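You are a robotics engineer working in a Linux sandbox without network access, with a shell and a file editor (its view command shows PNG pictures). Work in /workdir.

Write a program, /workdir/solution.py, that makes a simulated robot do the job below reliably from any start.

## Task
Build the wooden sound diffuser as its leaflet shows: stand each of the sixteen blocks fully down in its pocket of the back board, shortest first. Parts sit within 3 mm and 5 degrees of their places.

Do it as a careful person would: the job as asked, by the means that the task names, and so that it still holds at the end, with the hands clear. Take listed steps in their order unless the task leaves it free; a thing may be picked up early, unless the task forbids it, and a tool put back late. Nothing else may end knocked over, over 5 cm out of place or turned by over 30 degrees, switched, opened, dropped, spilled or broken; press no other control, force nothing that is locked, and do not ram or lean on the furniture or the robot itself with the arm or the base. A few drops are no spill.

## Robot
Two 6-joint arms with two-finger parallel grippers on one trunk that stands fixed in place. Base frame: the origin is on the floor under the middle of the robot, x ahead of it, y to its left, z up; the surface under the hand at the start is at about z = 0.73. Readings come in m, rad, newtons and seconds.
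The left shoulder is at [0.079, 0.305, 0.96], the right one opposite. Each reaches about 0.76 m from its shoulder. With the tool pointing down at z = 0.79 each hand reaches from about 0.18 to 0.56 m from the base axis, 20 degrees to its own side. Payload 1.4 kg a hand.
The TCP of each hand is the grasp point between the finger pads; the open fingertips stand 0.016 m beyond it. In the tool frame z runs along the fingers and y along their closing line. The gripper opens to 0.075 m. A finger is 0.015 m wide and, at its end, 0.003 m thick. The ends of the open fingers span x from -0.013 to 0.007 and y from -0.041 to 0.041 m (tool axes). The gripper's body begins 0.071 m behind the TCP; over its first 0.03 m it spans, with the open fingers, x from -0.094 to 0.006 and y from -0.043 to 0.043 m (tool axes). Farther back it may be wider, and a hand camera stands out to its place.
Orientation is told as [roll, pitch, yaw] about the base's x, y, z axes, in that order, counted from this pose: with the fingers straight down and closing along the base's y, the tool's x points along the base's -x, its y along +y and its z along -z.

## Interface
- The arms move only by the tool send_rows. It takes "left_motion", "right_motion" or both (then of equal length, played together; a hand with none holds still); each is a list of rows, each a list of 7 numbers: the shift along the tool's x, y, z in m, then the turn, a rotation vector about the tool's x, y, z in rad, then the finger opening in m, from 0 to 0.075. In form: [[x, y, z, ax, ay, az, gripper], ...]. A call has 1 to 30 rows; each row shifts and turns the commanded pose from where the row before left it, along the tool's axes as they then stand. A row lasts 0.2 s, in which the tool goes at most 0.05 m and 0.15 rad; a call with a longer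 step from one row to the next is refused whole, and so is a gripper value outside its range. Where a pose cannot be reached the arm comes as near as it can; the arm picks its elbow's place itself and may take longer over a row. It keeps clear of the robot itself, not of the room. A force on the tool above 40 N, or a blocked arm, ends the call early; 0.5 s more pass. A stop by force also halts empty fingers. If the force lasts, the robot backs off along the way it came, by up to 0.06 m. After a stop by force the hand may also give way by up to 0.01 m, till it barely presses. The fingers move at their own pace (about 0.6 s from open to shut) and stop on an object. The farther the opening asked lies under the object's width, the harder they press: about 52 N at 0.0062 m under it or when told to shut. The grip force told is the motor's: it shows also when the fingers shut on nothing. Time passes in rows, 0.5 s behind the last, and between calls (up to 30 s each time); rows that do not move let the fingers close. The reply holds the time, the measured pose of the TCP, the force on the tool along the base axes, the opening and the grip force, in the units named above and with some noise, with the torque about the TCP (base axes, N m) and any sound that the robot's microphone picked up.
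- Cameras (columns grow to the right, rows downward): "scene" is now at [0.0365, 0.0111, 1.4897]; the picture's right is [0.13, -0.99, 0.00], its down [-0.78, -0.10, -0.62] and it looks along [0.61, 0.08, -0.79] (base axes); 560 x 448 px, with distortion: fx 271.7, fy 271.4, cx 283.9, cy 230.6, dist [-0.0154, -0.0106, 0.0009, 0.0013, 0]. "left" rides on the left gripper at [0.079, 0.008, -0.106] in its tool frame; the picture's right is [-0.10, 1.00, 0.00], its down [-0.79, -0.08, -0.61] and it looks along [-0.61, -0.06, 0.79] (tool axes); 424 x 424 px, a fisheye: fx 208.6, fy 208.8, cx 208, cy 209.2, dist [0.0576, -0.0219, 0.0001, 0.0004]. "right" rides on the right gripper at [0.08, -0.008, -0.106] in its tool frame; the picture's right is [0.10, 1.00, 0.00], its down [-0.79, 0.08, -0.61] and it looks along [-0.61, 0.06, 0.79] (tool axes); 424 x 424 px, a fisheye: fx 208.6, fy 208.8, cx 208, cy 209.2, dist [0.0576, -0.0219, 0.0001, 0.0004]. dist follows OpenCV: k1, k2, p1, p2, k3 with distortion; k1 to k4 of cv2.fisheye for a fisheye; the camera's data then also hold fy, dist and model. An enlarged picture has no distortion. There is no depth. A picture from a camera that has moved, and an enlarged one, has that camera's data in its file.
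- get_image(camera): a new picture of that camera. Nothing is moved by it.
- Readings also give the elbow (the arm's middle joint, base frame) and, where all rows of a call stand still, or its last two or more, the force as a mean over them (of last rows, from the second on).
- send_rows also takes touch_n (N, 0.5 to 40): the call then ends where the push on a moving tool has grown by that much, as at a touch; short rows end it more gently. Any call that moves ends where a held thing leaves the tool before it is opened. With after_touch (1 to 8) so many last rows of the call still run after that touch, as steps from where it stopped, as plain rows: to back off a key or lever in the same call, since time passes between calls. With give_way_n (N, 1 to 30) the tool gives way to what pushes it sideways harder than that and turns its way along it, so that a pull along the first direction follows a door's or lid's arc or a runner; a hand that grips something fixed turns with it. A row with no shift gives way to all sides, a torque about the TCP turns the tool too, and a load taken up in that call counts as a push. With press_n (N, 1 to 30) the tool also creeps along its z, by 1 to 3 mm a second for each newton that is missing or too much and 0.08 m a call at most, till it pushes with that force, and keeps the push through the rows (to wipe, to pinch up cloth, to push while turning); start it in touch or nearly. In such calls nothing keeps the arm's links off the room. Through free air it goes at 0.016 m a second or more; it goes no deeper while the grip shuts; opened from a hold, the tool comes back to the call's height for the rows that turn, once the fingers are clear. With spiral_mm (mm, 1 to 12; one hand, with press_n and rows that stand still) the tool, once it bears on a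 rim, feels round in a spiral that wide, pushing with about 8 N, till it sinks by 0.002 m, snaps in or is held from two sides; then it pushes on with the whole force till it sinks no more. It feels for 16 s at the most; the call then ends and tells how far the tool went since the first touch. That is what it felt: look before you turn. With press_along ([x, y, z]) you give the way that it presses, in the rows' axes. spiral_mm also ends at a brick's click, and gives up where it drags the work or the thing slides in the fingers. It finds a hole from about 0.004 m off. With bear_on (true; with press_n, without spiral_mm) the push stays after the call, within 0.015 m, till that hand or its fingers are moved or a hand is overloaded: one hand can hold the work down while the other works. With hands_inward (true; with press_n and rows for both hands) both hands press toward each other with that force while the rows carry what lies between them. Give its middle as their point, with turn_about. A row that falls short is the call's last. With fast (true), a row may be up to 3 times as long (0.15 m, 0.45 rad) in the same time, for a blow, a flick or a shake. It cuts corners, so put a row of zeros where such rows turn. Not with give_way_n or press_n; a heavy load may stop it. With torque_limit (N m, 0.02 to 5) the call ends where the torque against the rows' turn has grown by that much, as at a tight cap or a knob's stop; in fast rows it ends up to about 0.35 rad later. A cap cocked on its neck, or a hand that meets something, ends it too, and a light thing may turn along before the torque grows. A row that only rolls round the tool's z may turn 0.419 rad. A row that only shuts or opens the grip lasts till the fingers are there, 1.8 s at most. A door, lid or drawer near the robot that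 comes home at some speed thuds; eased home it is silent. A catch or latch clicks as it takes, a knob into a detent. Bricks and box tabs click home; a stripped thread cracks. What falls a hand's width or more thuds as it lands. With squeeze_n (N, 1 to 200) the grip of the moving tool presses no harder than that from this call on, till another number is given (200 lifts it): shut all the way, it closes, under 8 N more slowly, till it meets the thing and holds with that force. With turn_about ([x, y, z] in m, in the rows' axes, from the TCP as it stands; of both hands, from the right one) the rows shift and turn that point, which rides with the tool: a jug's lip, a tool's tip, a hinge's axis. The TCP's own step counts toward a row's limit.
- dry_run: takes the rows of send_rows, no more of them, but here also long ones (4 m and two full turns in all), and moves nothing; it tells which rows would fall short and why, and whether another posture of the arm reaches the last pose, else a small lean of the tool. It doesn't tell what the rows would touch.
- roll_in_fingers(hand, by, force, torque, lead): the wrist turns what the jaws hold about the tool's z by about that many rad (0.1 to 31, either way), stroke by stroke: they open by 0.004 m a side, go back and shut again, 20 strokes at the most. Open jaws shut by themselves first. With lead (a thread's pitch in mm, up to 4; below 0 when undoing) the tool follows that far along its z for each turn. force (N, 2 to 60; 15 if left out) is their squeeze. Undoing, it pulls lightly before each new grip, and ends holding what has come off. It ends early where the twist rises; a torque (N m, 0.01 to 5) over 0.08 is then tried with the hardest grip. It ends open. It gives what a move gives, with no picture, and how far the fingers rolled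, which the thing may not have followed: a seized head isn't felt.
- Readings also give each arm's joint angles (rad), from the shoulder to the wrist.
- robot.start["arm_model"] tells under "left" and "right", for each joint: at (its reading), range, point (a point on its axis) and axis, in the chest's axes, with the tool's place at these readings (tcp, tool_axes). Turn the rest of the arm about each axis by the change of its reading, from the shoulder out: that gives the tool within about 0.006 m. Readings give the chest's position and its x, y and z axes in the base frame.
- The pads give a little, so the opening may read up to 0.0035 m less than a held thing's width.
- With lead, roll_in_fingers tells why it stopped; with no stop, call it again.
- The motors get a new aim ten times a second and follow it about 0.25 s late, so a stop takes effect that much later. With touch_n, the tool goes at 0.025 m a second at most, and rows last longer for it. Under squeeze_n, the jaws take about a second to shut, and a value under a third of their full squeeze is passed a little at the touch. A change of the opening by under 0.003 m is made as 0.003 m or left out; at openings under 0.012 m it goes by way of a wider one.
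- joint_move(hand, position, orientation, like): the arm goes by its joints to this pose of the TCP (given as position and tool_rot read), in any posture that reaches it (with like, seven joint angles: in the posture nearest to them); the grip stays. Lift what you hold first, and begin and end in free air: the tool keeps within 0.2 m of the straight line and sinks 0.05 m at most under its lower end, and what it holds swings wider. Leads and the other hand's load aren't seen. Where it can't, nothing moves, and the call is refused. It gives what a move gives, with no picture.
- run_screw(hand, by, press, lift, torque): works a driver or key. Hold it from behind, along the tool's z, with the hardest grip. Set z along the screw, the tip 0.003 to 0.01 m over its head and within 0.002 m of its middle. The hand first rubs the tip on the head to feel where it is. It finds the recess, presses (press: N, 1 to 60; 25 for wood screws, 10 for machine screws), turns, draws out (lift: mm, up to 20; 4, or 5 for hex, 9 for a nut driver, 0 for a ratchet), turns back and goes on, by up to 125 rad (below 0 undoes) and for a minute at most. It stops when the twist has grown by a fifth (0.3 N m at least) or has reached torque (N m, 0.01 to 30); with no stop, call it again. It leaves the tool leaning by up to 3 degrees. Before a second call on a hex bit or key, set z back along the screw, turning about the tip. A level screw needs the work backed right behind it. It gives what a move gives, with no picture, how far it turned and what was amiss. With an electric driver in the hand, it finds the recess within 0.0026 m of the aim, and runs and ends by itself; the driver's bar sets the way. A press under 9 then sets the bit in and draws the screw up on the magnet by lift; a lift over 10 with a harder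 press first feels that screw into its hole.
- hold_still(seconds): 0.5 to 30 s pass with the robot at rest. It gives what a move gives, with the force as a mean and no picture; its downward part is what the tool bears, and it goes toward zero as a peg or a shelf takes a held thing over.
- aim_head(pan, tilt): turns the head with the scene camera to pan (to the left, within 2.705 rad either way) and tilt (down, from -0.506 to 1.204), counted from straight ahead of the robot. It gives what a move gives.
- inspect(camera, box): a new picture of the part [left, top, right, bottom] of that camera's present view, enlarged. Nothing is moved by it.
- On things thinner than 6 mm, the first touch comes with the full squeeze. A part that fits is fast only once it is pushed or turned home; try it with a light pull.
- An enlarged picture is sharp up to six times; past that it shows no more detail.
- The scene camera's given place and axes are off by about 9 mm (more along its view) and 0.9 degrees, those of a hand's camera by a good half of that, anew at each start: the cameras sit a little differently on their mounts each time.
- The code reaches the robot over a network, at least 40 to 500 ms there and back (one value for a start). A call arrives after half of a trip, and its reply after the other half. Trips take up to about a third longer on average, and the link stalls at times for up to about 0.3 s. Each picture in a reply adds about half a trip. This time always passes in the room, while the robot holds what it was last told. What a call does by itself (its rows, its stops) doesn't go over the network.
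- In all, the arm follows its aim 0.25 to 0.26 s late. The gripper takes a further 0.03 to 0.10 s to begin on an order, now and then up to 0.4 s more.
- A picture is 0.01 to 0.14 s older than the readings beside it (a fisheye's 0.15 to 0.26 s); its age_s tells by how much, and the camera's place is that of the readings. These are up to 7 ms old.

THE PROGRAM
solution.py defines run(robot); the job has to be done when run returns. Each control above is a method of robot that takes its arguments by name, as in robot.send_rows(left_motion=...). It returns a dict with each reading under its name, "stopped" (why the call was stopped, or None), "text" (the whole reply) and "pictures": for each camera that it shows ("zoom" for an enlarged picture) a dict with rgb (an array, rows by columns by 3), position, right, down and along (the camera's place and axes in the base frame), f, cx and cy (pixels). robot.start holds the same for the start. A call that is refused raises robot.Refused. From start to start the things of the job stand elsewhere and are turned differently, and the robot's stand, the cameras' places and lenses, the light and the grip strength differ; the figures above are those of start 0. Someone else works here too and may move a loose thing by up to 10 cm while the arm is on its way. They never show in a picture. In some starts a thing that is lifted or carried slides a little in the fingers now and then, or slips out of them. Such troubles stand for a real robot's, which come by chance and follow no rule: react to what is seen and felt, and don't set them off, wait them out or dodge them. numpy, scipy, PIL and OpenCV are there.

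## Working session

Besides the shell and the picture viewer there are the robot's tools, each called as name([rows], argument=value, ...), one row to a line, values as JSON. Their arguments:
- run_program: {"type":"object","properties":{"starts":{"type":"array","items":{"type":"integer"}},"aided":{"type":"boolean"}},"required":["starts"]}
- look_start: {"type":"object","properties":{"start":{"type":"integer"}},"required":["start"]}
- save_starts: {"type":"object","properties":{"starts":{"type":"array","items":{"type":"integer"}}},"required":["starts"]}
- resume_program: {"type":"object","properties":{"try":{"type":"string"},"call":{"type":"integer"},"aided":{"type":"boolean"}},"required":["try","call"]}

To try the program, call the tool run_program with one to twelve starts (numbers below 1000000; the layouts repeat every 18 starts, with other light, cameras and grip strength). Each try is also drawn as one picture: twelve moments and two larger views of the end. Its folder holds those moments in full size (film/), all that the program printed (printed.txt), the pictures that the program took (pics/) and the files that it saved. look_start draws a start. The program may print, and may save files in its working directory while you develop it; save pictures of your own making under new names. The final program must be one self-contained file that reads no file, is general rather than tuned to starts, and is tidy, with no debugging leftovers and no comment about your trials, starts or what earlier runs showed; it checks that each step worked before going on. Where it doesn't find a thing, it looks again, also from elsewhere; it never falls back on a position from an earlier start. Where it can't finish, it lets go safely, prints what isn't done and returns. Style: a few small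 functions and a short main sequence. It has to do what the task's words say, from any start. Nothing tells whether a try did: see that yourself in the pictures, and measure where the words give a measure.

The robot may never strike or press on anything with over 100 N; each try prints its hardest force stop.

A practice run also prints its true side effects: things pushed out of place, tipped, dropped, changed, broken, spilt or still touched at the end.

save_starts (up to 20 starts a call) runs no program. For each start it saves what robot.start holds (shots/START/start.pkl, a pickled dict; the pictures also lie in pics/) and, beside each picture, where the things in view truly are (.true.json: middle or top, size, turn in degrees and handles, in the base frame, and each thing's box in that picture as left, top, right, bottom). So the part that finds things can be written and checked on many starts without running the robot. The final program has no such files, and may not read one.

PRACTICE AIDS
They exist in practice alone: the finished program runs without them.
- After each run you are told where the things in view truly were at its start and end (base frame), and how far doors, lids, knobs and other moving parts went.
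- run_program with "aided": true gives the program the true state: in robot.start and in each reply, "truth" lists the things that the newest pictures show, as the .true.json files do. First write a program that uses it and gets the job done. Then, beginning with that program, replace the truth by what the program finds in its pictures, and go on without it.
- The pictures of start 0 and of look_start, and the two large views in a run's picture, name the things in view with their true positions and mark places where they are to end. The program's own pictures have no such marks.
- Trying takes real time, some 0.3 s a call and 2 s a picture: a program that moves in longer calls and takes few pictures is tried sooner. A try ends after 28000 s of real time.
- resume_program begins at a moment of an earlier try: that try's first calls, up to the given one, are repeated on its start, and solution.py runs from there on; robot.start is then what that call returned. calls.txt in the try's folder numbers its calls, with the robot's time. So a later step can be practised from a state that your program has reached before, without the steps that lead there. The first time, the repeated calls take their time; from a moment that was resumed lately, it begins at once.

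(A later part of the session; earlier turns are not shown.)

run_program(starts=[708,709,710,711,712,713,714,715,716,717,718,719])

```text
start 708: the program ran to its end; ended at 1170 s after 652 calls; force stops 0; side effects: none; picture: runs/057_start708/film.png
truly, at the start (base frame, m): pale diffuser block middle [0.45, -0.273, 0.745], turned -147.0 degrees; pale diffuser block middle [0.469, 0.2, 0.745], turned -80.0 degrees; pale diffuser block middle [0.283, 0.119, 0.745], turned 66.0 degrees; pale diffuser block middle [0.372, -0.305, 0.745], turned -65.0 degrees; orange diffuser block middle [0.307, 0.186, 0.755], turned 5.0 degrees; orange diffuser block middle [0.358, -0.208, 0.755], turned -90.0 degrees; orange diffuser block middle [0.241, -0.206, 0.755], turned 5.0 degrees; orange diffuser block middle [0.5, 0.12, 0.755], turned -126.0 degrees; teal diffuser block middle [0.537, 0.203, 0.765], turned 98.0 degrees; teal diffuser block middle [0.226, -0.295, 0.765], turned -60.0 degrees; teal diffuser block middle [0.297, -0.276, 0.765], turned 112.0 degrees; teal diffuser block middle [0.52, 0.002, 0.765], turned 22.0 degrees; dark diffuser block middle [0.465, -0.193, 0.775], turned 111.0 degrees; dark diffuser block middle [0.378, 0.193, 0.775], turned 26.0 degrees; dark diffuser block middle [0.428, 0.129, 0.775], turned 171.0 degrees; dark diffuser block middle [0.529, -0.274, 0.775], turned 56.0 degrees
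truly, at the end (base frame, m): pale diffuser block middle [0.348, -0.024, 0.76], turned -90.0 degrees; pale diffuser block middle [0.303, -0.069, 0.76], turned 180.0 degrees; pale diffuser block middle [0.393, 0.021, 0.76], turned 180.0 degrees; pale diffuser block middle [0.437, -0.114, 0.76], turned 0.0 degrees; orange diffuser block middle [0.303, 0.021, 0.77], turned 0.0 degrees; orange diffuser block middle [0.392, -0.114, 0.77], turned -90.0 degrees; orange diffuser block middle [0.348, -0.069, 0.77], turned 0.0 degrees; orange diffuser block middle [0.437, -0.025, 0.77], turned -90.0 degrees; teal diffuser block middle [0.438, -0.07, 0.78], turned -90.0 degrees; teal diffuser block middle [0.348, 0.02, 0.78], turned 0.0 degrees; teal diffuser block middle [0.392, -0.024, 0.78], turned 90.0 degrees; teal diffuser block middle [0.303, -0.114, 0.78], turned 90.0 degrees; dark diffuser block middle [0.393, -0.069, 0.79], turned 180.0 degrees; dark diffuser block middle [0.437, 0.02, 0.79], turned 180.0 degrees; dark diffuser block middle [0.303, -0.025, 0.79], turned 90.0 degrees; dark diffuser block middle [0.348, -0.114, 0.79], turned 89.0 degrees
Trying anew: the block is no longer where it was.
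Trying anew: stopped in row 9 (left hand): the held thing left the tool; the commanded pose is now the measured one.
All sixteen blocks are in their pockets.

start 709: the program ran to its end; ended at 1121 s after 686 calls; force stops 0; side effects: none; picture: runs/057_start709/film.png
truly, at the start (base frame, m): pale diffuser block middle [0.578, -0.244, 0.745], turned 151.0 degrees; pale diffuser block middle [0.437, 0.209, 0.745], turned -83.0 degrees; pale diffuser block middle [0.357, 0.22, 0.745], turned -162.0 degrees; pale diffuser block middle [0.659, -0.318, 0.745], turned 123.0 degrees; orange diffuser block middle [0.521, 0.202, 0.755], turned -74.0 degrees; orange diffuser block middle [0.471, -0.327, 0.755], turned -179.0 degrees; orange diffuser block middle [0.274, -0.352, 0.755], turned -114.0 degrees; orange diffuser block middle [0.435, 0.101, 0.755], turned -108.0 degrees; teal diffuser block middle [0.5, 0.113, 0.765], turned -87.0 degrees; teal diffuser block middle [0.482, -0.246, 0.765], turned 165.0 degrees; teal diffuser block middle [0.298, -0.23, 0.765], turned -140.0 degrees; teal diffuser block middle [0.585, 0.096, 0.765], turned 176.0 degrees; dark diffuser block middle [0.392, -0.211, 0.775], turned -177.0 degrees; dark diffuser block middle [0.599, 0.172, 0.775], turned -9.0 degrees; dark diffuser block middle [0.338, 0.147, 0.775], turned 55.0 degrees; dark diffuser block middle [0.575, -0.012, 0.775], turned 6.0 degrees
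truly, at the end (base frame, m): pale diffuser block middle [0.487, -0.114, 0.76], turned -180.0 degrees; pale diffuser block middle [0.398, -0.025, 0.76], turned -90.0 degrees; pale diffuser block middle [0.443, 0.02, 0.76], turned -90.0 degrees; pale diffuser block middle [0.353, -0.069, 0.76], turned 0.0 degrees; orange diffuser block middle [0.398, -0.07, 0.77], turned 0.0 degrees; orange diffuser block middle [0.488, -0.025, 0.77], turned -90.0 degrees; orange diffuser block middle [0.443, -0.114, 0.77], turned 179.0 degrees; orange diffuser block middle [0.353, 0.02, 0.77], turned -91.0 degrees; teal diffuser block middle [0.353, -0.115, 0.78], turned 180.0 degrees; teal diffuser block middle [0.442, -0.025, 0.78], turned -180.0 degrees; teal diffuser block middle [0.487, -0.07, 0.78], turned -90.0 degrees; teal diffuser block middle [0.398, 0.02, 0.78], turned 180.0 degrees; dark diffuser block middle [0.398, -0.114, 0.79], turned 180.0 degrees; dark diffuser block middle [0.353, -0.025, 0.79], turned -90.0 degrees; dark diffuser block middle [0.443, -0.07, 0.79], turned 0.0 degrees; dark diffuser block middle [0.487, 0.02, 0.79], turned 0.0 degrees
Trying anew: stopped in row 7 (left hand): the held thing left the tool; the commanded pose is now the measured one.
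All sixteen blocks are in their pockets.

start 710: the program ran to its end; ended at 1028 s after 622 calls; force stops 0; side effects: none; picture: runs/057_start710/film.png
truly, at the start (base frame, m): pale diffuser block middle [0.585, 0.03, 0.745], turned -11.0 degrees; pale diffuser block middle [0.43, 0.215, 0.745], turned -21.0 degrees; pale diffuser block middle [0.331, 0.118, 0.745], turned -131.0 degrees; pale diffuser block middle [0.577, -0.273, 0.745], turned -105.0 degrees; orange diffuser block middle [0.496, 0.128, 0.755], turned -55.0 degrees; orange diffuser block middle [0.591, -0.133, 0.755], turned -3.0 degrees; orange diffuser block middle [0.322, -0.205, 0.755], turned 178.0 degrees; orange diffuser block middle [0.564, -0.053, 0.755], turned -1.0 degrees; teal diffuser block middle [0.659, 0.221, 0.765], turned -128.0 degrees; teal diffuser block middle [0.29, -0.368, 0.765], turned 36.0 degrees; teal diffuser block middle [0.306, -0.299, 0.765], turned 113.0 degrees; teal diffuser block middle [0.602, 0.093, 0.765], turned -90.0 degrees; dark diffuser block middle [0.504, -0.269, 0.775], turned -141.0 degrees; dark diffuser block middle [0.405, 0.152, 0.775], turned -92.0 degrees; dark diffuser block middle [0.342, 0.201, 0.775], turned -13.0 degrees; dark diffuser block middle [0.596, 0.152, 0.775], turned -98.0 degrees
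truly, at the end (base frame, m): pale diffuser block middle [0.353, -0.07, 0.76], turned 0.0 degrees; pale diffuser block middle [0.443, 0.02, 0.76], turned -90.0 degrees; pale diffuser block middle [0.398, -0.025, 0.76], turned -90.0 degrees; pale diffuser block middle [0.487, -0.114, 0.76], turned -90.0 degrees; orange diffuser block middle [0.353, 0.02, 0.77], turned 0.0 degrees; orange diffuser block middle [0.398, -0.07, 0.77], turned 90.0 degrees; orange diffuser block middle [0.443, -0.115, 0.77], turned 90.0 degrees; orange diffuser block middle [0.488, -0.024, 0.77], turned 0.0 degrees; teal diffuser block middle [0.353, -0.115, 0.78], turned -180.0 degrees; teal diffuser block middle [0.398, 0.02, 0.78], turned 90.0 degrees; teal diffuser block middle [0.488, -0.069, 0.78], turned -90.0 degrees; teal diffuser block middle [0.442, -0.025, 0.78], turned -90.0 degrees; dark diffuser block middle [0.398, -0.115, 0.79], turned -90.0 degrees; dark diffuser block middle [0.488, 0.02, 0.79], turned -90.0 degrees; dark diffuser block middle [0.353, -0.025, 0.79], turned -90.0 degrees; dark diffuser block middle [0.443, -0.07, 0.79], turned -90.0 degrees
Trying anew: the block is no longer where it was.
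All sixteen blocks are in their pockets.

start 711: the program ran to its end; ended at 1110 s after 582 calls; force stops 0; side effects: none; picture: runs/057_start711/film.png
truly, at the start (base frame, m): pale diffuser block middle [0.629, -0.181, 0.745], turned 57.0 degrees; pale diffuser block middle [0.425, 0.114, 0.745], turned -79.0 degrees; pale diffuser block middle [0.335, 0.186, 0.745], turned 86.0 degrees; pale diffuser block middle [0.638, -0.107, 0.745], turned 40.0 degrees; orange diffuser block middle [0.318, 0.121, 0.755], turned 52.0 degrees; orange diffuser block middle [0.481, -0.291, 0.755], turned 84.0 degrees; orange diffuser block middle [0.542, -0.217, 0.755], turned -128.0 degrees; orange diffuser block middle [0.614, -0.02, 0.755], turned 3.0 degrees; teal diffuser block middle [0.487, 0.112, 0.765], turned -99.0 degrees; teal diffuser block middle [0.399, -0.216, 0.765], turned -173.0 degrees; teal diffuser block middle [0.4, -0.287, 0.765], turned -49.0 degrees; teal diffuser block middle [0.618, 0.071, 0.765], turned -172.0 degrees; dark diffuser block middle [0.466, -0.204, 0.775], turned -102.0 degrees; dark diffuser block middle [0.535, 0.203, 0.775], turned 13.0 degrees; dark diffuser block middle [0.405, 0.193, 0.775], turned 100.0 degrees; dark diffuser block middle [0.612, -0.305, 0.775], turned 87.0 degrees
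truly, at the end (base frame, m): pale diffuser block middle [0.493, 0.021, 0.76], turned 0.0 degrees; pale diffuser block middle [0.538, -0.114, 0.76], turned 0.0 degrees; pale diffuser block middle [0.403, -0.069, 0.76], turned 90.0 degrees; pale diffuser block middle [0.448, -0.024, 0.76], turned 0.0 degrees; orange diffuser block middle [0.403, 0.02, 0.77], turned 90.0 degrees; orange diffuser block middle [0.493, -0.114, 0.77], turned 90.0 degrees; orange diffuser block middle [0.448, -0.069, 0.77], turned -90.0 degrees; orange diffuser block middle [0.538, -0.024, 0.77], turned 0.0 degrees; teal diffuser block middle [0.448, 0.02, 0.78], turned 0.0 degrees; teal diffuser block middle [0.493, -0.024, 0.78], turned -180.0 degrees; teal diffuser block middle [0.538, -0.069, 0.78], turned 0.0 degrees; teal diffuser block middle [0.403, -0.114, 0.78], turned 90.0 degrees; dark diffuser block middle [0.448, -0.114, 0.79], turned -90.0 degrees; dark diffuser block middle [0.538, 0.02, 0.79], turned 0.0 degrees; dark diffuser block middle [0.403, -0.025, 0.79], turned 0.0 degrees; dark diffuser block middle [0.493, -0.069, 0.79], turned 90.0 degrees
All sixteen blocks are in their pockets.

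start 712: the program ran to its end; ended at 871 s after 583 calls; force stops 0; side effects: none; picture: runs/057_start712/film.png
truly, at the start (base frame, m): pale diffuser block middle [0.514, -0.21, 0.745], turned -87.0 degrees; pale diffuser block middle [0.596, -0.061, 0.745], turned 27.0 degrees; pale diffuser block middle [0.338, 0.194, 0.745], turned 111.0 degrees; pale diffuser block middle [0.577, -0.179, 0.745], turned -157.0 degrees; orange diffuser block middle [0.427, 0.126, 0.755], turned -160.0 degrees; orange diffuser block middle [0.421, -0.197, 0.755], turned 24.0 degrees; orange diffuser block middle [0.283, -0.313, 0.755], turned 92.0 degrees; orange diffuser block middle [0.551, -0.274, 0.755], turned -119.0 degrees; teal diffuser block middle [0.602, 0.204, 0.765], turned -88.0 degrees; teal diffuser block middle [0.284, -0.208, 0.765], turned -62.0 degrees; teal diffuser block middle [0.39, -0.328, 0.765], turned -68.0 degrees; teal diffuser block middle [0.583, 0.083, 0.765], turned -74.0 degrees; dark diffuser block middle [0.461, -0.308, 0.775], turned -84.0 degrees; dark diffuser block middle [0.423, 0.204, 0.775], turned 142.0 degrees; dark diffuser block middle [0.528, 0.183, 0.775], turned 179.0 degrees; dark diffuser block middle [0.5, 0.114, 0.775], turned 55.0 degrees
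truly, at the end (base frame, m): pale diffuser block middle [0.353, -0.07, 0.76], turned 179.0 degrees; pale diffuser block middle [0.398, -0.024, 0.76], turned 0.0 degrees; pale diffuser block middle [0.442, 0.02, 0.76], turned 90.0 degrees; pale diffuser block middle [0.487, -0.114, 0.76], turned -180.0 degrees; orange diffuser block middle [0.398, -0.07, 0.77], turned 179.0 degrees; orange diffuser block middle [0.443, -0.114, 0.77], turned 90.0 degrees; orange diffuser block middle [0.353, 0.02, 0.77], turned -91.0 degrees; orange diffuser block middle [0.487, -0.025, 0.77], turned 180.0 degrees; teal diffuser block middle [0.353, -0.114, 0.78], turned 180.0 degrees; teal diffuser block middle [0.487, -0.069, 0.78], turned 0.0 degrees; teal diffuser block middle [0.443, -0.025, 0.78], turned -90.0 degrees; teal diffuser block middle [0.398, 0.02, 0.78], turned -91.0 degrees; dark diffuser block middle [0.397, -0.114, 0.79], turned 0.0 degrees; dark diffuser block middle [0.353, -0.025, 0.79], turned 90.0 degrees; dark diffuser block middle [0.443, -0.07, 0.79], turned -180.0 degrees; dark diffuser block middle [0.487, 0.02, 0.79], turned 0.0 degrees
Trying anew: the block is no longer where it was.
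All sixteen blocks are in their pockets.

start 713: the program ran to its end; ended at 862 s after 544 calls; force stops 0; side effects: none; picture: runs/057_start713/film.png
truly, at the start (base frame, m): pale diffuser block middle [0.455, -0.196, 0.745], turned -22.0 degrees; pale diffuser block middle [0.285, 0.128, 0.745], turned 19.0 degrees; pale diffuser block middle [0.649, 0.191, 0.745], turned 162.0 degrees; pale diffuser block middle [0.579, -0.158, 0.745], turned -167.0 degrees; orange diffuser block middle [0.578, -0.063, 0.755], turned 163.0 degrees; orange diffuser block middle [0.536, -0.271, 0.755], turned -72.0 degrees; orange diffuser block middle [0.322, -0.315, 0.755], turned 55.0 degrees; orange diffuser block middle [0.34, 0.194, 0.755], turned 87.0 degrees; teal diffuser block middle [0.403, 0.209, 0.765], turned 109.0 degrees; teal diffuser block middle [0.285, -0.235, 0.765], turned -80.0 degrees; teal diffuser block middle [0.459, -0.271, 0.765], turned 32.0 degrees; teal diffuser block middle [0.578, 0.076, 0.765], turned -53.0 degrees; dark diffuser block middle [0.576, -0.337, 0.775], turned -6.0 degrees; dark diffuser block middle [0.493, 0.198, 0.775], turned -61.0 degrees; dark diffuser block middle [0.371, 0.123, 0.775], turned -92.0 degrees; dark diffuser block middle [0.478, 0.122, 0.775], turned -167.0 degrees
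truly, at the end (base frame, m): pale diffuser block middle [0.353, -0.069, 0.76], turned -90.0 degrees; pale diffuser block middle [0.442, 0.02, 0.76], turned 90.0 degrees; pale diffuser block middle [0.398, -0.025, 0.76], turned -180.0 degrees; pale diffuser block middle [0.488, -0.114, 0.76], turned 180.0 degrees; orange diffuser block middle [0.487, -0.024, 0.77], turned -180.0 degrees; orange diffuser block middle [0.398, -0.069, 0.77], turned -90.0 degrees; orange diffuser block middle [0.443, -0.114, 0.77], turned 90.0 degrees; orange diffuser block middle [0.353, 0.02, 0.77], turned 90.0 degrees; teal diffuser block middle [0.398, 0.02, 0.78], turned 90.0 degrees; teal diffuser block middle [0.488, -0.07, 0.78], turned -90.0 degrees; teal diffuser block middle [0.443, -0.024, 0.78], turned 90.0 degrees; teal diffuser block middle [0.353, -0.114, 0.78], turned -90.0 degrees; dark diffuser block middle [0.443, -0.069, 0.79], turned 0.0 degrees; dark diffuser block middle [0.398, -0.115, 0.79], turned -90.0 degrees; dark diffuser block middle [0.353, -0.025, 0.79], turned 180.0 degrees; dark diffuser block middle [0.487, 0.02, 0.79], turned 180.0 degrees
All sixteen blocks are in their pockets.

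start 714: the program ran to its end; ended at 1081 s after 594 calls; force stops 0; side effects: none; picture: runs/057_start714/film.png
truly, at the start (base frame, m): pale diffuser block middle [0.382, -0.229, 0.745], turned 117.0 degrees; pale diffuser block middle [0.371, 0.2, 0.745], turned -89.0 degrees; pale diffuser block middle [0.243, 0.207, 0.745], turned 42.0 degrees; pale diffuser block middle [0.535, -0.147, 0.745], turned 142.0 degrees; orange diffuser block middle [0.498, 0.121, 0.755], turned -72.0 degrees; orange diffuser block middle [0.249, -0.312, 0.755], turned 46.0 degrees; orange diffuser block middle [0.521, -0.32, 0.755], turned 95.0 degrees; orange diffuser block middle [0.536, 0.02, 0.755], turned 65.0 degrees; teal diffuser block middle [0.518, 0.206, 0.765], turned 30.0 degrees; teal diffuser block middle [0.256, -0.215, 0.765], turned 102.0 degrees; teal diffuser block middle [0.399, -0.33, 0.765], turned -108.0 degrees; teal diffuser block middle [0.387, 0.139, 0.765], turned 92.0 degrees; dark diffuser block middle [0.494, -0.252, 0.775], turned -173.0 degrees; dark diffuser block middle [0.324, 0.123, 0.775], turned -103.0 degrees; dark diffuser block middle [0.228, 0.13, 0.775], turned -91.0 degrees; dark diffuser block middle [0.544, -0.052, 0.775], turned -82.0 degrees
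truly, at the end (base frame, m): pale diffuser block middle [0.348, -0.024, 0.76], turned 0.0 degrees; pale diffuser block middle [0.303, -0.07, 0.76], turned 90.0 degrees; pale diffuser block middle [0.437, -0.114, 0.76], turned 90.0 degrees; pale diffuser block middle [0.393, 0.021, 0.76], turned 180.0 degrees; orange diffuser block middle [0.438, -0.024, 0.77], turned 0.0 degrees; orange diffuser block middle [0.348, -0.069, 0.77], turned 180.0 degrees; orange diffuser block middle [0.392, -0.114, 0.77], turned -180.0 degrees; orange diffuser block middle [0.303, 0.021, 0.77], turned 90.0 degrees; teal diffuser block middle [0.348, 0.02, 0.78], turned 0.0 degrees; teal diffuser block middle [0.438, -0.07, 0.78], turned 180.0 degrees; teal diffuser block middle [0.393, -0.025, 0.78], turned 179.0 degrees; teal diffuser block middle [0.303, -0.114, 0.78], turned 0.0 degrees; dark diffuser block middle [0.393, -0.069, 0.79], turned 180.0 degrees; dark diffuser block middle [0.438, 0.02, 0.79], turned -90.0 degrees; dark diffuser block middle [0.303, -0.025, 0.79], turned -180.0 degrees; dark diffuser block middle [0.348, -0.114, 0.79], turned -90.0 degrees
Trying anew: the block is no longer where it was.
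All sixteen blocks are in their pockets.

start 715: the program ran to its end; ended at 1245 s after 703 calls; force stops 0; side effects: none; picture: runs/057_start715/film.png
truly, at the start (base frame, m): pale diffuser block middle [0.306, -0.293, 0.745], turned 172.0 degrees; pale diffuser block middle [0.424, 0.131, 0.745], turned -91.0 degrees; pale diffuser block middle [0.361, 0.184, 0.745], turned 167.0 degrees; pale diffuser block middle [0.591, 0.17, 0.745], turned -163.0 degrees; orange diffuser block middle [0.522, 0.156, 0.755], turned -29.0 degrees; orange diffuser block middle [0.61, -0.336, 0.755], turned -90.0 degrees; orange diffuser block middle [0.505, -0.304, 0.755], turned -14.0 degrees; orange diffuser block middle [0.592, -0.007, 0.755], turned -90.0 degrees; teal diffuser block middle [0.432, 0.199, 0.765], turned 21.0 degrees; teal diffuser block middle [0.585, -0.075, 0.765], turned 164.0 degrees; teal diffuser block middle [0.562, -0.161, 0.765], turned -102.0 degrees; teal diffuser block middle [0.586, 0.083, 0.765], turned -66.0 degrees; dark diffuser block middle [0.377, -0.207, 0.775], turned 116.0 degrees; dark diffuser block middle [0.287, 0.118, 0.775], turned 155.0 degrees; dark diffuser block middle [0.356, 0.113, 0.775], turned -86.0 degrees; dark diffuser block middle [0.491, -0.209, 0.775], turned -91.0 degrees
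truly, at the end (base frame, m): pale diffuser block middle [0.487, -0.114, 0.76], turned 180.0 degrees; pale diffuser block middle [0.443, 0.02, 0.76], turned -90.0 degrees; pale diffuser block middle [0.353, -0.07, 0.76], turned 180.0 degrees; pale diffuser block middle [0.398, -0.025, 0.76], turned -90.0 degrees; orange diffuser block middle [0.353, 0.02, 0.77], turned 0.0 degrees; orange diffuser block middle [0.398, -0.069, 0.77], turned -91.0 degrees; orange diffuser block middle [0.443, -0.114, 0.77], turned -90.0 degrees; orange diffuser block middle [0.488, -0.025, 0.77], turned -90.0 degrees; teal diffuser block middle [0.353, -0.115, 0.78], turned -90.0 degrees; teal diffuser block middle [0.443, -0.024, 0.78], turned 180.0 degrees; teal diffuser block middle [0.488, -0.069, 0.78], turned -90.0 degrees; teal diffuser block middle [0.398, 0.02, 0.78], turned 0.0 degrees; dark diffuser block middle [0.443, -0.069, 0.79], turned 180.0 degrees; dark diffuser block middle [0.353, -0.025, 0.79], turned 90.0 degrees; dark diffuser block middle [0.487, 0.02, 0.79], turned -90.0 degrees; dark diffuser block middle [0.398, -0.115, 0.79], turned -90.0 degrees
Trying anew: the block is no longer where it was.
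Trying anew: stopped in row 7 (left hand): the held thing left the tool; the commanded pose is now the measured one.
All sixteen blocks are in their pockets.

start 716: the program ran to its end; ended at 930 s after 581 calls; force stops 0; side effects: none; picture: runs/057_start716/film.png
truly, at the start (base frame, m): pale diffuser block middle [0.384, -0.2, 0.745], turned -86.0 degrees; pale diffuser block middle [0.268, 0.197, 0.745], turned 70.0 degrees; pale diffuser block middle [0.311, 0.112, 0.745], turned -109.0 degrees; pale diffuser block middle [0.456, -0.201, 0.745], turned 118.0 degrees; orange diffuser block middle [0.51, 0.18, 0.755], turned -62.0 degrees; orange diffuser block middle [0.432, -0.314, 0.755], turned 0.0 degrees; orange diffuser block middle [0.305, -0.362, 0.755], turned 46.0 degrees; orange diffuser block middle [0.491, 0.114, 0.755], turned -176.0 degrees; teal diffuser block middle [0.617, 0.213, 0.765], turned 8.0 degrees; teal diffuser block middle [0.574, -0.295, 0.765], turned 113.0 degrees; teal diffuser block middle [0.306, -0.224, 0.765], turned -162.0 degrees; teal diffuser block middle [0.583, -0.016, 0.765], turned 77.0 degrees; dark diffuser block middle [0.5, -0.286, 0.775], turned -4.0 degrees; dark diffuser block middle [0.425, 0.201, 0.775], turned -146.0 degrees; dark diffuser block middle [0.407, 0.116, 0.775], turned 169.0 degrees; dark diffuser block middle [0.557, -0.222, 0.775], turned 61.0 degrees
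truly, at the end (base frame, m): pale diffuser block middle [0.353, -0.069, 0.76], turned -89.0 degrees; pale diffuser block middle [0.398, -0.025, 0.76], turned 90.0 degrees; pale diffuser block middle [0.487, -0.115, 0.76], turned -90.0 degrees; pale diffuser block middle [0.443, 0.02, 0.76], turned -89.0 degrees; orange diffuser block middle [0.488, -0.025, 0.77], turned -90.0 degrees; orange diffuser block middle [0.443, -0.114, 0.77], turned 0.0 degrees; orange diffuser block middle [0.398, -0.07, 0.77], turned -180.0 degrees; orange diffuser block middle [0.353, 0.02, 0.77], turned 89.0 degrees; teal diffuser block middle [0.353, -0.114, 0.78], turned -90.0 degrees; teal diffuser block middle [0.488, -0.069, 0.78], turned -180.0 degrees; teal diffuser block middle [0.443, -0.025, 0.78], turned -179.0 degrees; teal diffuser block middle [0.398, 0.02, 0.78], turned 90.0 degrees; dark diffuser block middle [0.398, -0.114, 0.79], turned 0.0 degrees; dark diffuser block middle [0.353, -0.025, 0.79], turned 180.0 degrees; dark diffuser block middle [0.487, 0.02, 0.79], turned -180.0 degrees; dark diffuser block middle [0.442, -0.069, 0.79], turned 90.0 degrees
Trying anew: the block is no longer where it was.
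All sixteen blocks are in their pockets.

start 717: the program ran to its end; ended at 885 s after 520 calls; force stops 0; side effects: none; picture: runs/057_start717/film.png
truly, at the start (base frame, m): pale diffuser block middle [0.352, -0.144, 0.745], turned -82.0 degrees; pale diffuser block middle [0.359, 0.25, 0.745], turned -34.0 degrees; pale diffuser block middle [0.284, 0.226, 0.745], turned 117.0 degrees; pale diffuser block middle [0.233, -0.171, 0.745], turned 3.0 degrees; orange diffuser block middle [0.49, 0.244, 0.755], turned 33.0 degrees; orange diffuser block middle [0.386, -0.233, 0.755], turned 136.0 degrees; orange diffuser block middle [0.189, -0.258, 0.755], turned -10.0 degrees; orange diffuser block middle [0.473, 0.004, 0.755], turned 140.0 degrees; teal diffuser block middle [0.412, 0.169, 0.765], turned -30.0 degrees; teal diffuser block middle [0.491, -0.108, 0.765], turned 155.0 degrees; teal diffuser block middle [0.29, -0.227, 0.765], turned 87.0 degrees; teal diffuser block middle [0.491, 0.126, 0.765], turned 155.0 degrees; dark diffuser block middle [0.48, -0.188, 0.775], turned 49.0 degrees; dark diffuser block middle [0.333, 0.156, 0.775], turned 133.0 degrees; dark diffuser block middle [0.197, 0.182, 0.775], turned -25.0 degrees; dark diffuser block middle [0.482, -0.276, 0.775], turned 142.0 degrees
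truly, at the end (base frame, m): pale diffuser block middle [0.388, -0.064, 0.76], turned 180.0 degrees; pale diffuser block middle [0.298, 0.025, 0.76], turned 180.0 degrees; pale diffuser block middle [0.253, -0.019, 0.76], turned 90.0 degrees; pale diffuser block middle [0.343, 0.07, 0.76], turned -1.0 degrees; orange diffuser block middle [0.343, -0.065, 0.77], turned 0.0 degrees; orange diffuser block middle [0.253, 0.07, 0.77], turned -180.0 degrees; orange diffuser block middle [0.298, -0.019, 0.77], turned 89.0 degrees; orange diffuser block middle [0.387, 0.025, 0.77], turned 180.0 degrees; teal diffuser block middle [0.253, -0.064, 0.78], turned -90.0 degrees; teal diffuser block middle [0.342, 0.026, 0.78], turned 90.0 degrees; teal diffuser block middle [0.388, -0.019, 0.78], turned 90.0 degrees; teal diffuser block middle [0.298, 0.07, 0.78], turned 180.0 degrees; dark diffuser block middle [0.298, -0.064, 0.79], turned -1.0 degrees; dark diffuser block middle [0.253, 0.026, 0.79], turned 90.0 degrees; dark diffuser block middle [0.342, -0.019, 0.79], turned -1.0 degrees; dark diffuser block middle [0.387, 0.07, 0.79], turned -90.0 degrees
All sixteen blocks are in their pockets.

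start 718: the program ran to its end; ended at 1414 s after 763 calls; force stops 0; side effects: none; picture: runs/057_start718/film.png
truly, at the start (base frame, m): pale diffuser block middle [0.455, -0.312, 0.745], turned -179.0 degrees; pale diffuser block middle [0.557, 0.12, 0.745], turned 87.0 degrees; pale diffuser block middle [0.507, 0.204, 0.745], turned -145.0 degrees; pale diffuser block middle [0.638, -0.133, 0.745], turned -63.0 degrees; orange diffuser block middle [0.347, 0.121, 0.755], turned 176.0 degrees; orange diffuser block middle [0.56, -0.252, 0.755], turned -89.0 degrees; orange diffuser block middle [0.376, -0.224, 0.755], turned -119.0 degrees; orange diffuser block middle [0.621, -0.035, 0.755], turned -114.0 degrees; teal diffuser block middle [0.623, 0.123, 0.765], turned 19.0 degrees; teal diffuser block middle [0.496, -0.215, 0.765], turned -13.0 degrees; teal diffuser block middle [0.38, -0.313, 0.765], turned -127.0 degrees; teal diffuser block middle [0.413, 0.204, 0.765], turned 159.0 degrees; dark diffuser block middle [0.577, -0.316, 0.775], turned -37.0 degrees; dark diffuser block middle [0.486, 0.129, 0.775], turned 144.0 degrees; dark diffuser block middle [0.41, 0.127, 0.775], turned -72.0 degrees; dark diffuser block middle [0.705, -0.325, 0.775], turned -23.0 degrees
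truly, at the end (base frame, m): pale diffuser block middle [0.538, -0.114, 0.76], turned -180.0 degrees; pale diffuser block middle [0.493, 0.021, 0.76], turned 90.0 degrees; pale diffuser block middle [0.404, -0.069, 0.76], turned -180.0 degrees; pale diffuser block middle [0.449, -0.024, 0.76], turned -90.0 degrees; orange diffuser block middle [0.493, -0.114, 0.77], turned 180.0 degrees; orange diffuser block middle [0.538, -0.024, 0.77], turned -180.0 degrees; orange diffuser block middle [0.404, 0.021, 0.77], turned -90.0 degrees; orange diffuser block middle [0.448, -0.069, 0.77], turned -90.0 degrees; teal diffuser block middle [0.493, -0.024, 0.78], turned 0.0 degrees; teal diffuser block middle [0.538, -0.069, 0.78], turned 0.0 degrees; teal diffuser block middle [0.403, -0.114, 0.78], turned -90.0 degrees; teal diffuser block middle [0.448, 0.02, 0.78], turned 90.0 degrees; dark diffuser block middle [0.449, -0.114, 0.79], turned 0.0 degrees; dark diffuser block middle [0.403, -0.024, 0.79], turned 90.0 degrees; dark diffuser block middle [0.493, -0.069, 0.79], turned -90.0 degrees; dark diffuser block middle [0.538, 0.021, 0.79], turned 90.0 degrees
All sixteen blocks are in their pockets.

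start 719: the program ran to its end; ended at 1260 s after 750 calls; force stops 0; side effects: none; picture: runs/057_start719/film.png
truly, at the start (base frame, m): pale diffuser block middle [0.409, -0.206, 0.745], turned -84.0 degrees; pale diffuser block middle [0.329, 0.153, 0.745], turned -179.0 degrees; pale diffuser block middle [0.199, 0.214, 0.745], turned 0.0 degrees; pale diffuser block middle [0.49, -0.33, 0.745], turned 74.0 degrees; orange diffuser block middle [0.483, 0.036, 0.755], turned -155.0 degrees; orange diffuser block middle [0.255, -0.32, 0.755], turned 63.0 degrees; orange diffuser block middle [0.491, -0.26, 0.755], turned -137.0 degrees; orange diffuser block middle [0.493, 0.143, 0.755], turned 96.0 degrees; teal diffuser block middle [0.397, 0.13, 0.765], turned -98.0 degrees; teal diffuser block middle [0.356, -0.294, 0.765], turned 34.0 degrees; teal diffuser block middle [0.26, -0.235, 0.765], turned -5.0 degrees; teal diffuser block middle [0.456, 0.204, 0.765], turned -7.0 degrees; dark diffuser block middle [0.338, -0.215, 0.775], turned -96.0 degrees; dark diffuser block middle [0.483, -0.091, 0.775], turned 120.0 degrees; dark diffuser block middle [0.259, 0.134, 0.775], turned 170.0 degrees; dark diffuser block middle [0.483, -0.163, 0.775], turned -65.0 degrees
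truly, at the end (base frame, m): pale diffuser block middle [0.253, -0.069, 0.76], turned 0.0 degrees; pale diffuser block middle [0.343, 0.02, 0.76], turned 89.0 degrees; pale diffuser block middle [0.298, -0.025, 0.76], turned 0.0 degrees; pale diffuser block middle [0.387, -0.114, 0.76], turned 0.0 degrees; orange diffuser block middle [0.388, -0.025, 0.77], turned 179.0 degrees; orange diffuser block middle [0.253, 0.021, 0.77], turned 90.0 degrees; orange diffuser block middle [0.343, -0.114, 0.77], turned -91.0 degrees; orange diffuser block middle [0.298, -0.069, 0.77], turned 89.0 degrees; teal diffuser block middle [0.343, -0.025, 0.78], turned -90.0 degrees; teal diffuser block middle [0.388, -0.07, 0.78], turned 180.0 degrees; teal diffuser block middle [0.253, -0.114, 0.78], turned 0.0 degrees; teal diffuser block middle [0.298, 0.02, 0.78], turned 0.0 degrees; dark diffuser block middle [0.253, -0.024, 0.79], turned 0.0 degrees; dark diffuser block middle [0.387, 0.021, 0.79], turned 90.0 degrees; dark diffuser block middle [0.343, -0.07, 0.79], turned 180.0 degrees; dark diffuser block middle [0.298, -0.114, 0.79], turned 0.0 degrees
Trying anew: stopped in row 9 (left hand): the held thing left the tool; the commanded pose is now the measured one.
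Trying anew: stopped in row 8 (left hand): the held thing left the tool; the commanded pose is now the measured one.
All sixteen blocks are in their pockets.
```

```bash
cd /workdir && cmp solution.py dev/final_057.py && echo same && wc -l solution.py && ls runs | tail -14 && ls runs/057_start719 && grep -nE "open\(|truth|pickle|imwrite|np\.save|np\.load|start [0-9]{2,}" solution.py | head
```

```text
same
1670 solution.py
056_start691
056_start694
057_start708
057_start709
057_start710
057_start711
057_start712
057_start713
057_start714
057_start715
057_start716
057_start717
057_start718
057_start719
calls.txt
film
film.png
pics
printed.txt
solution.py
```

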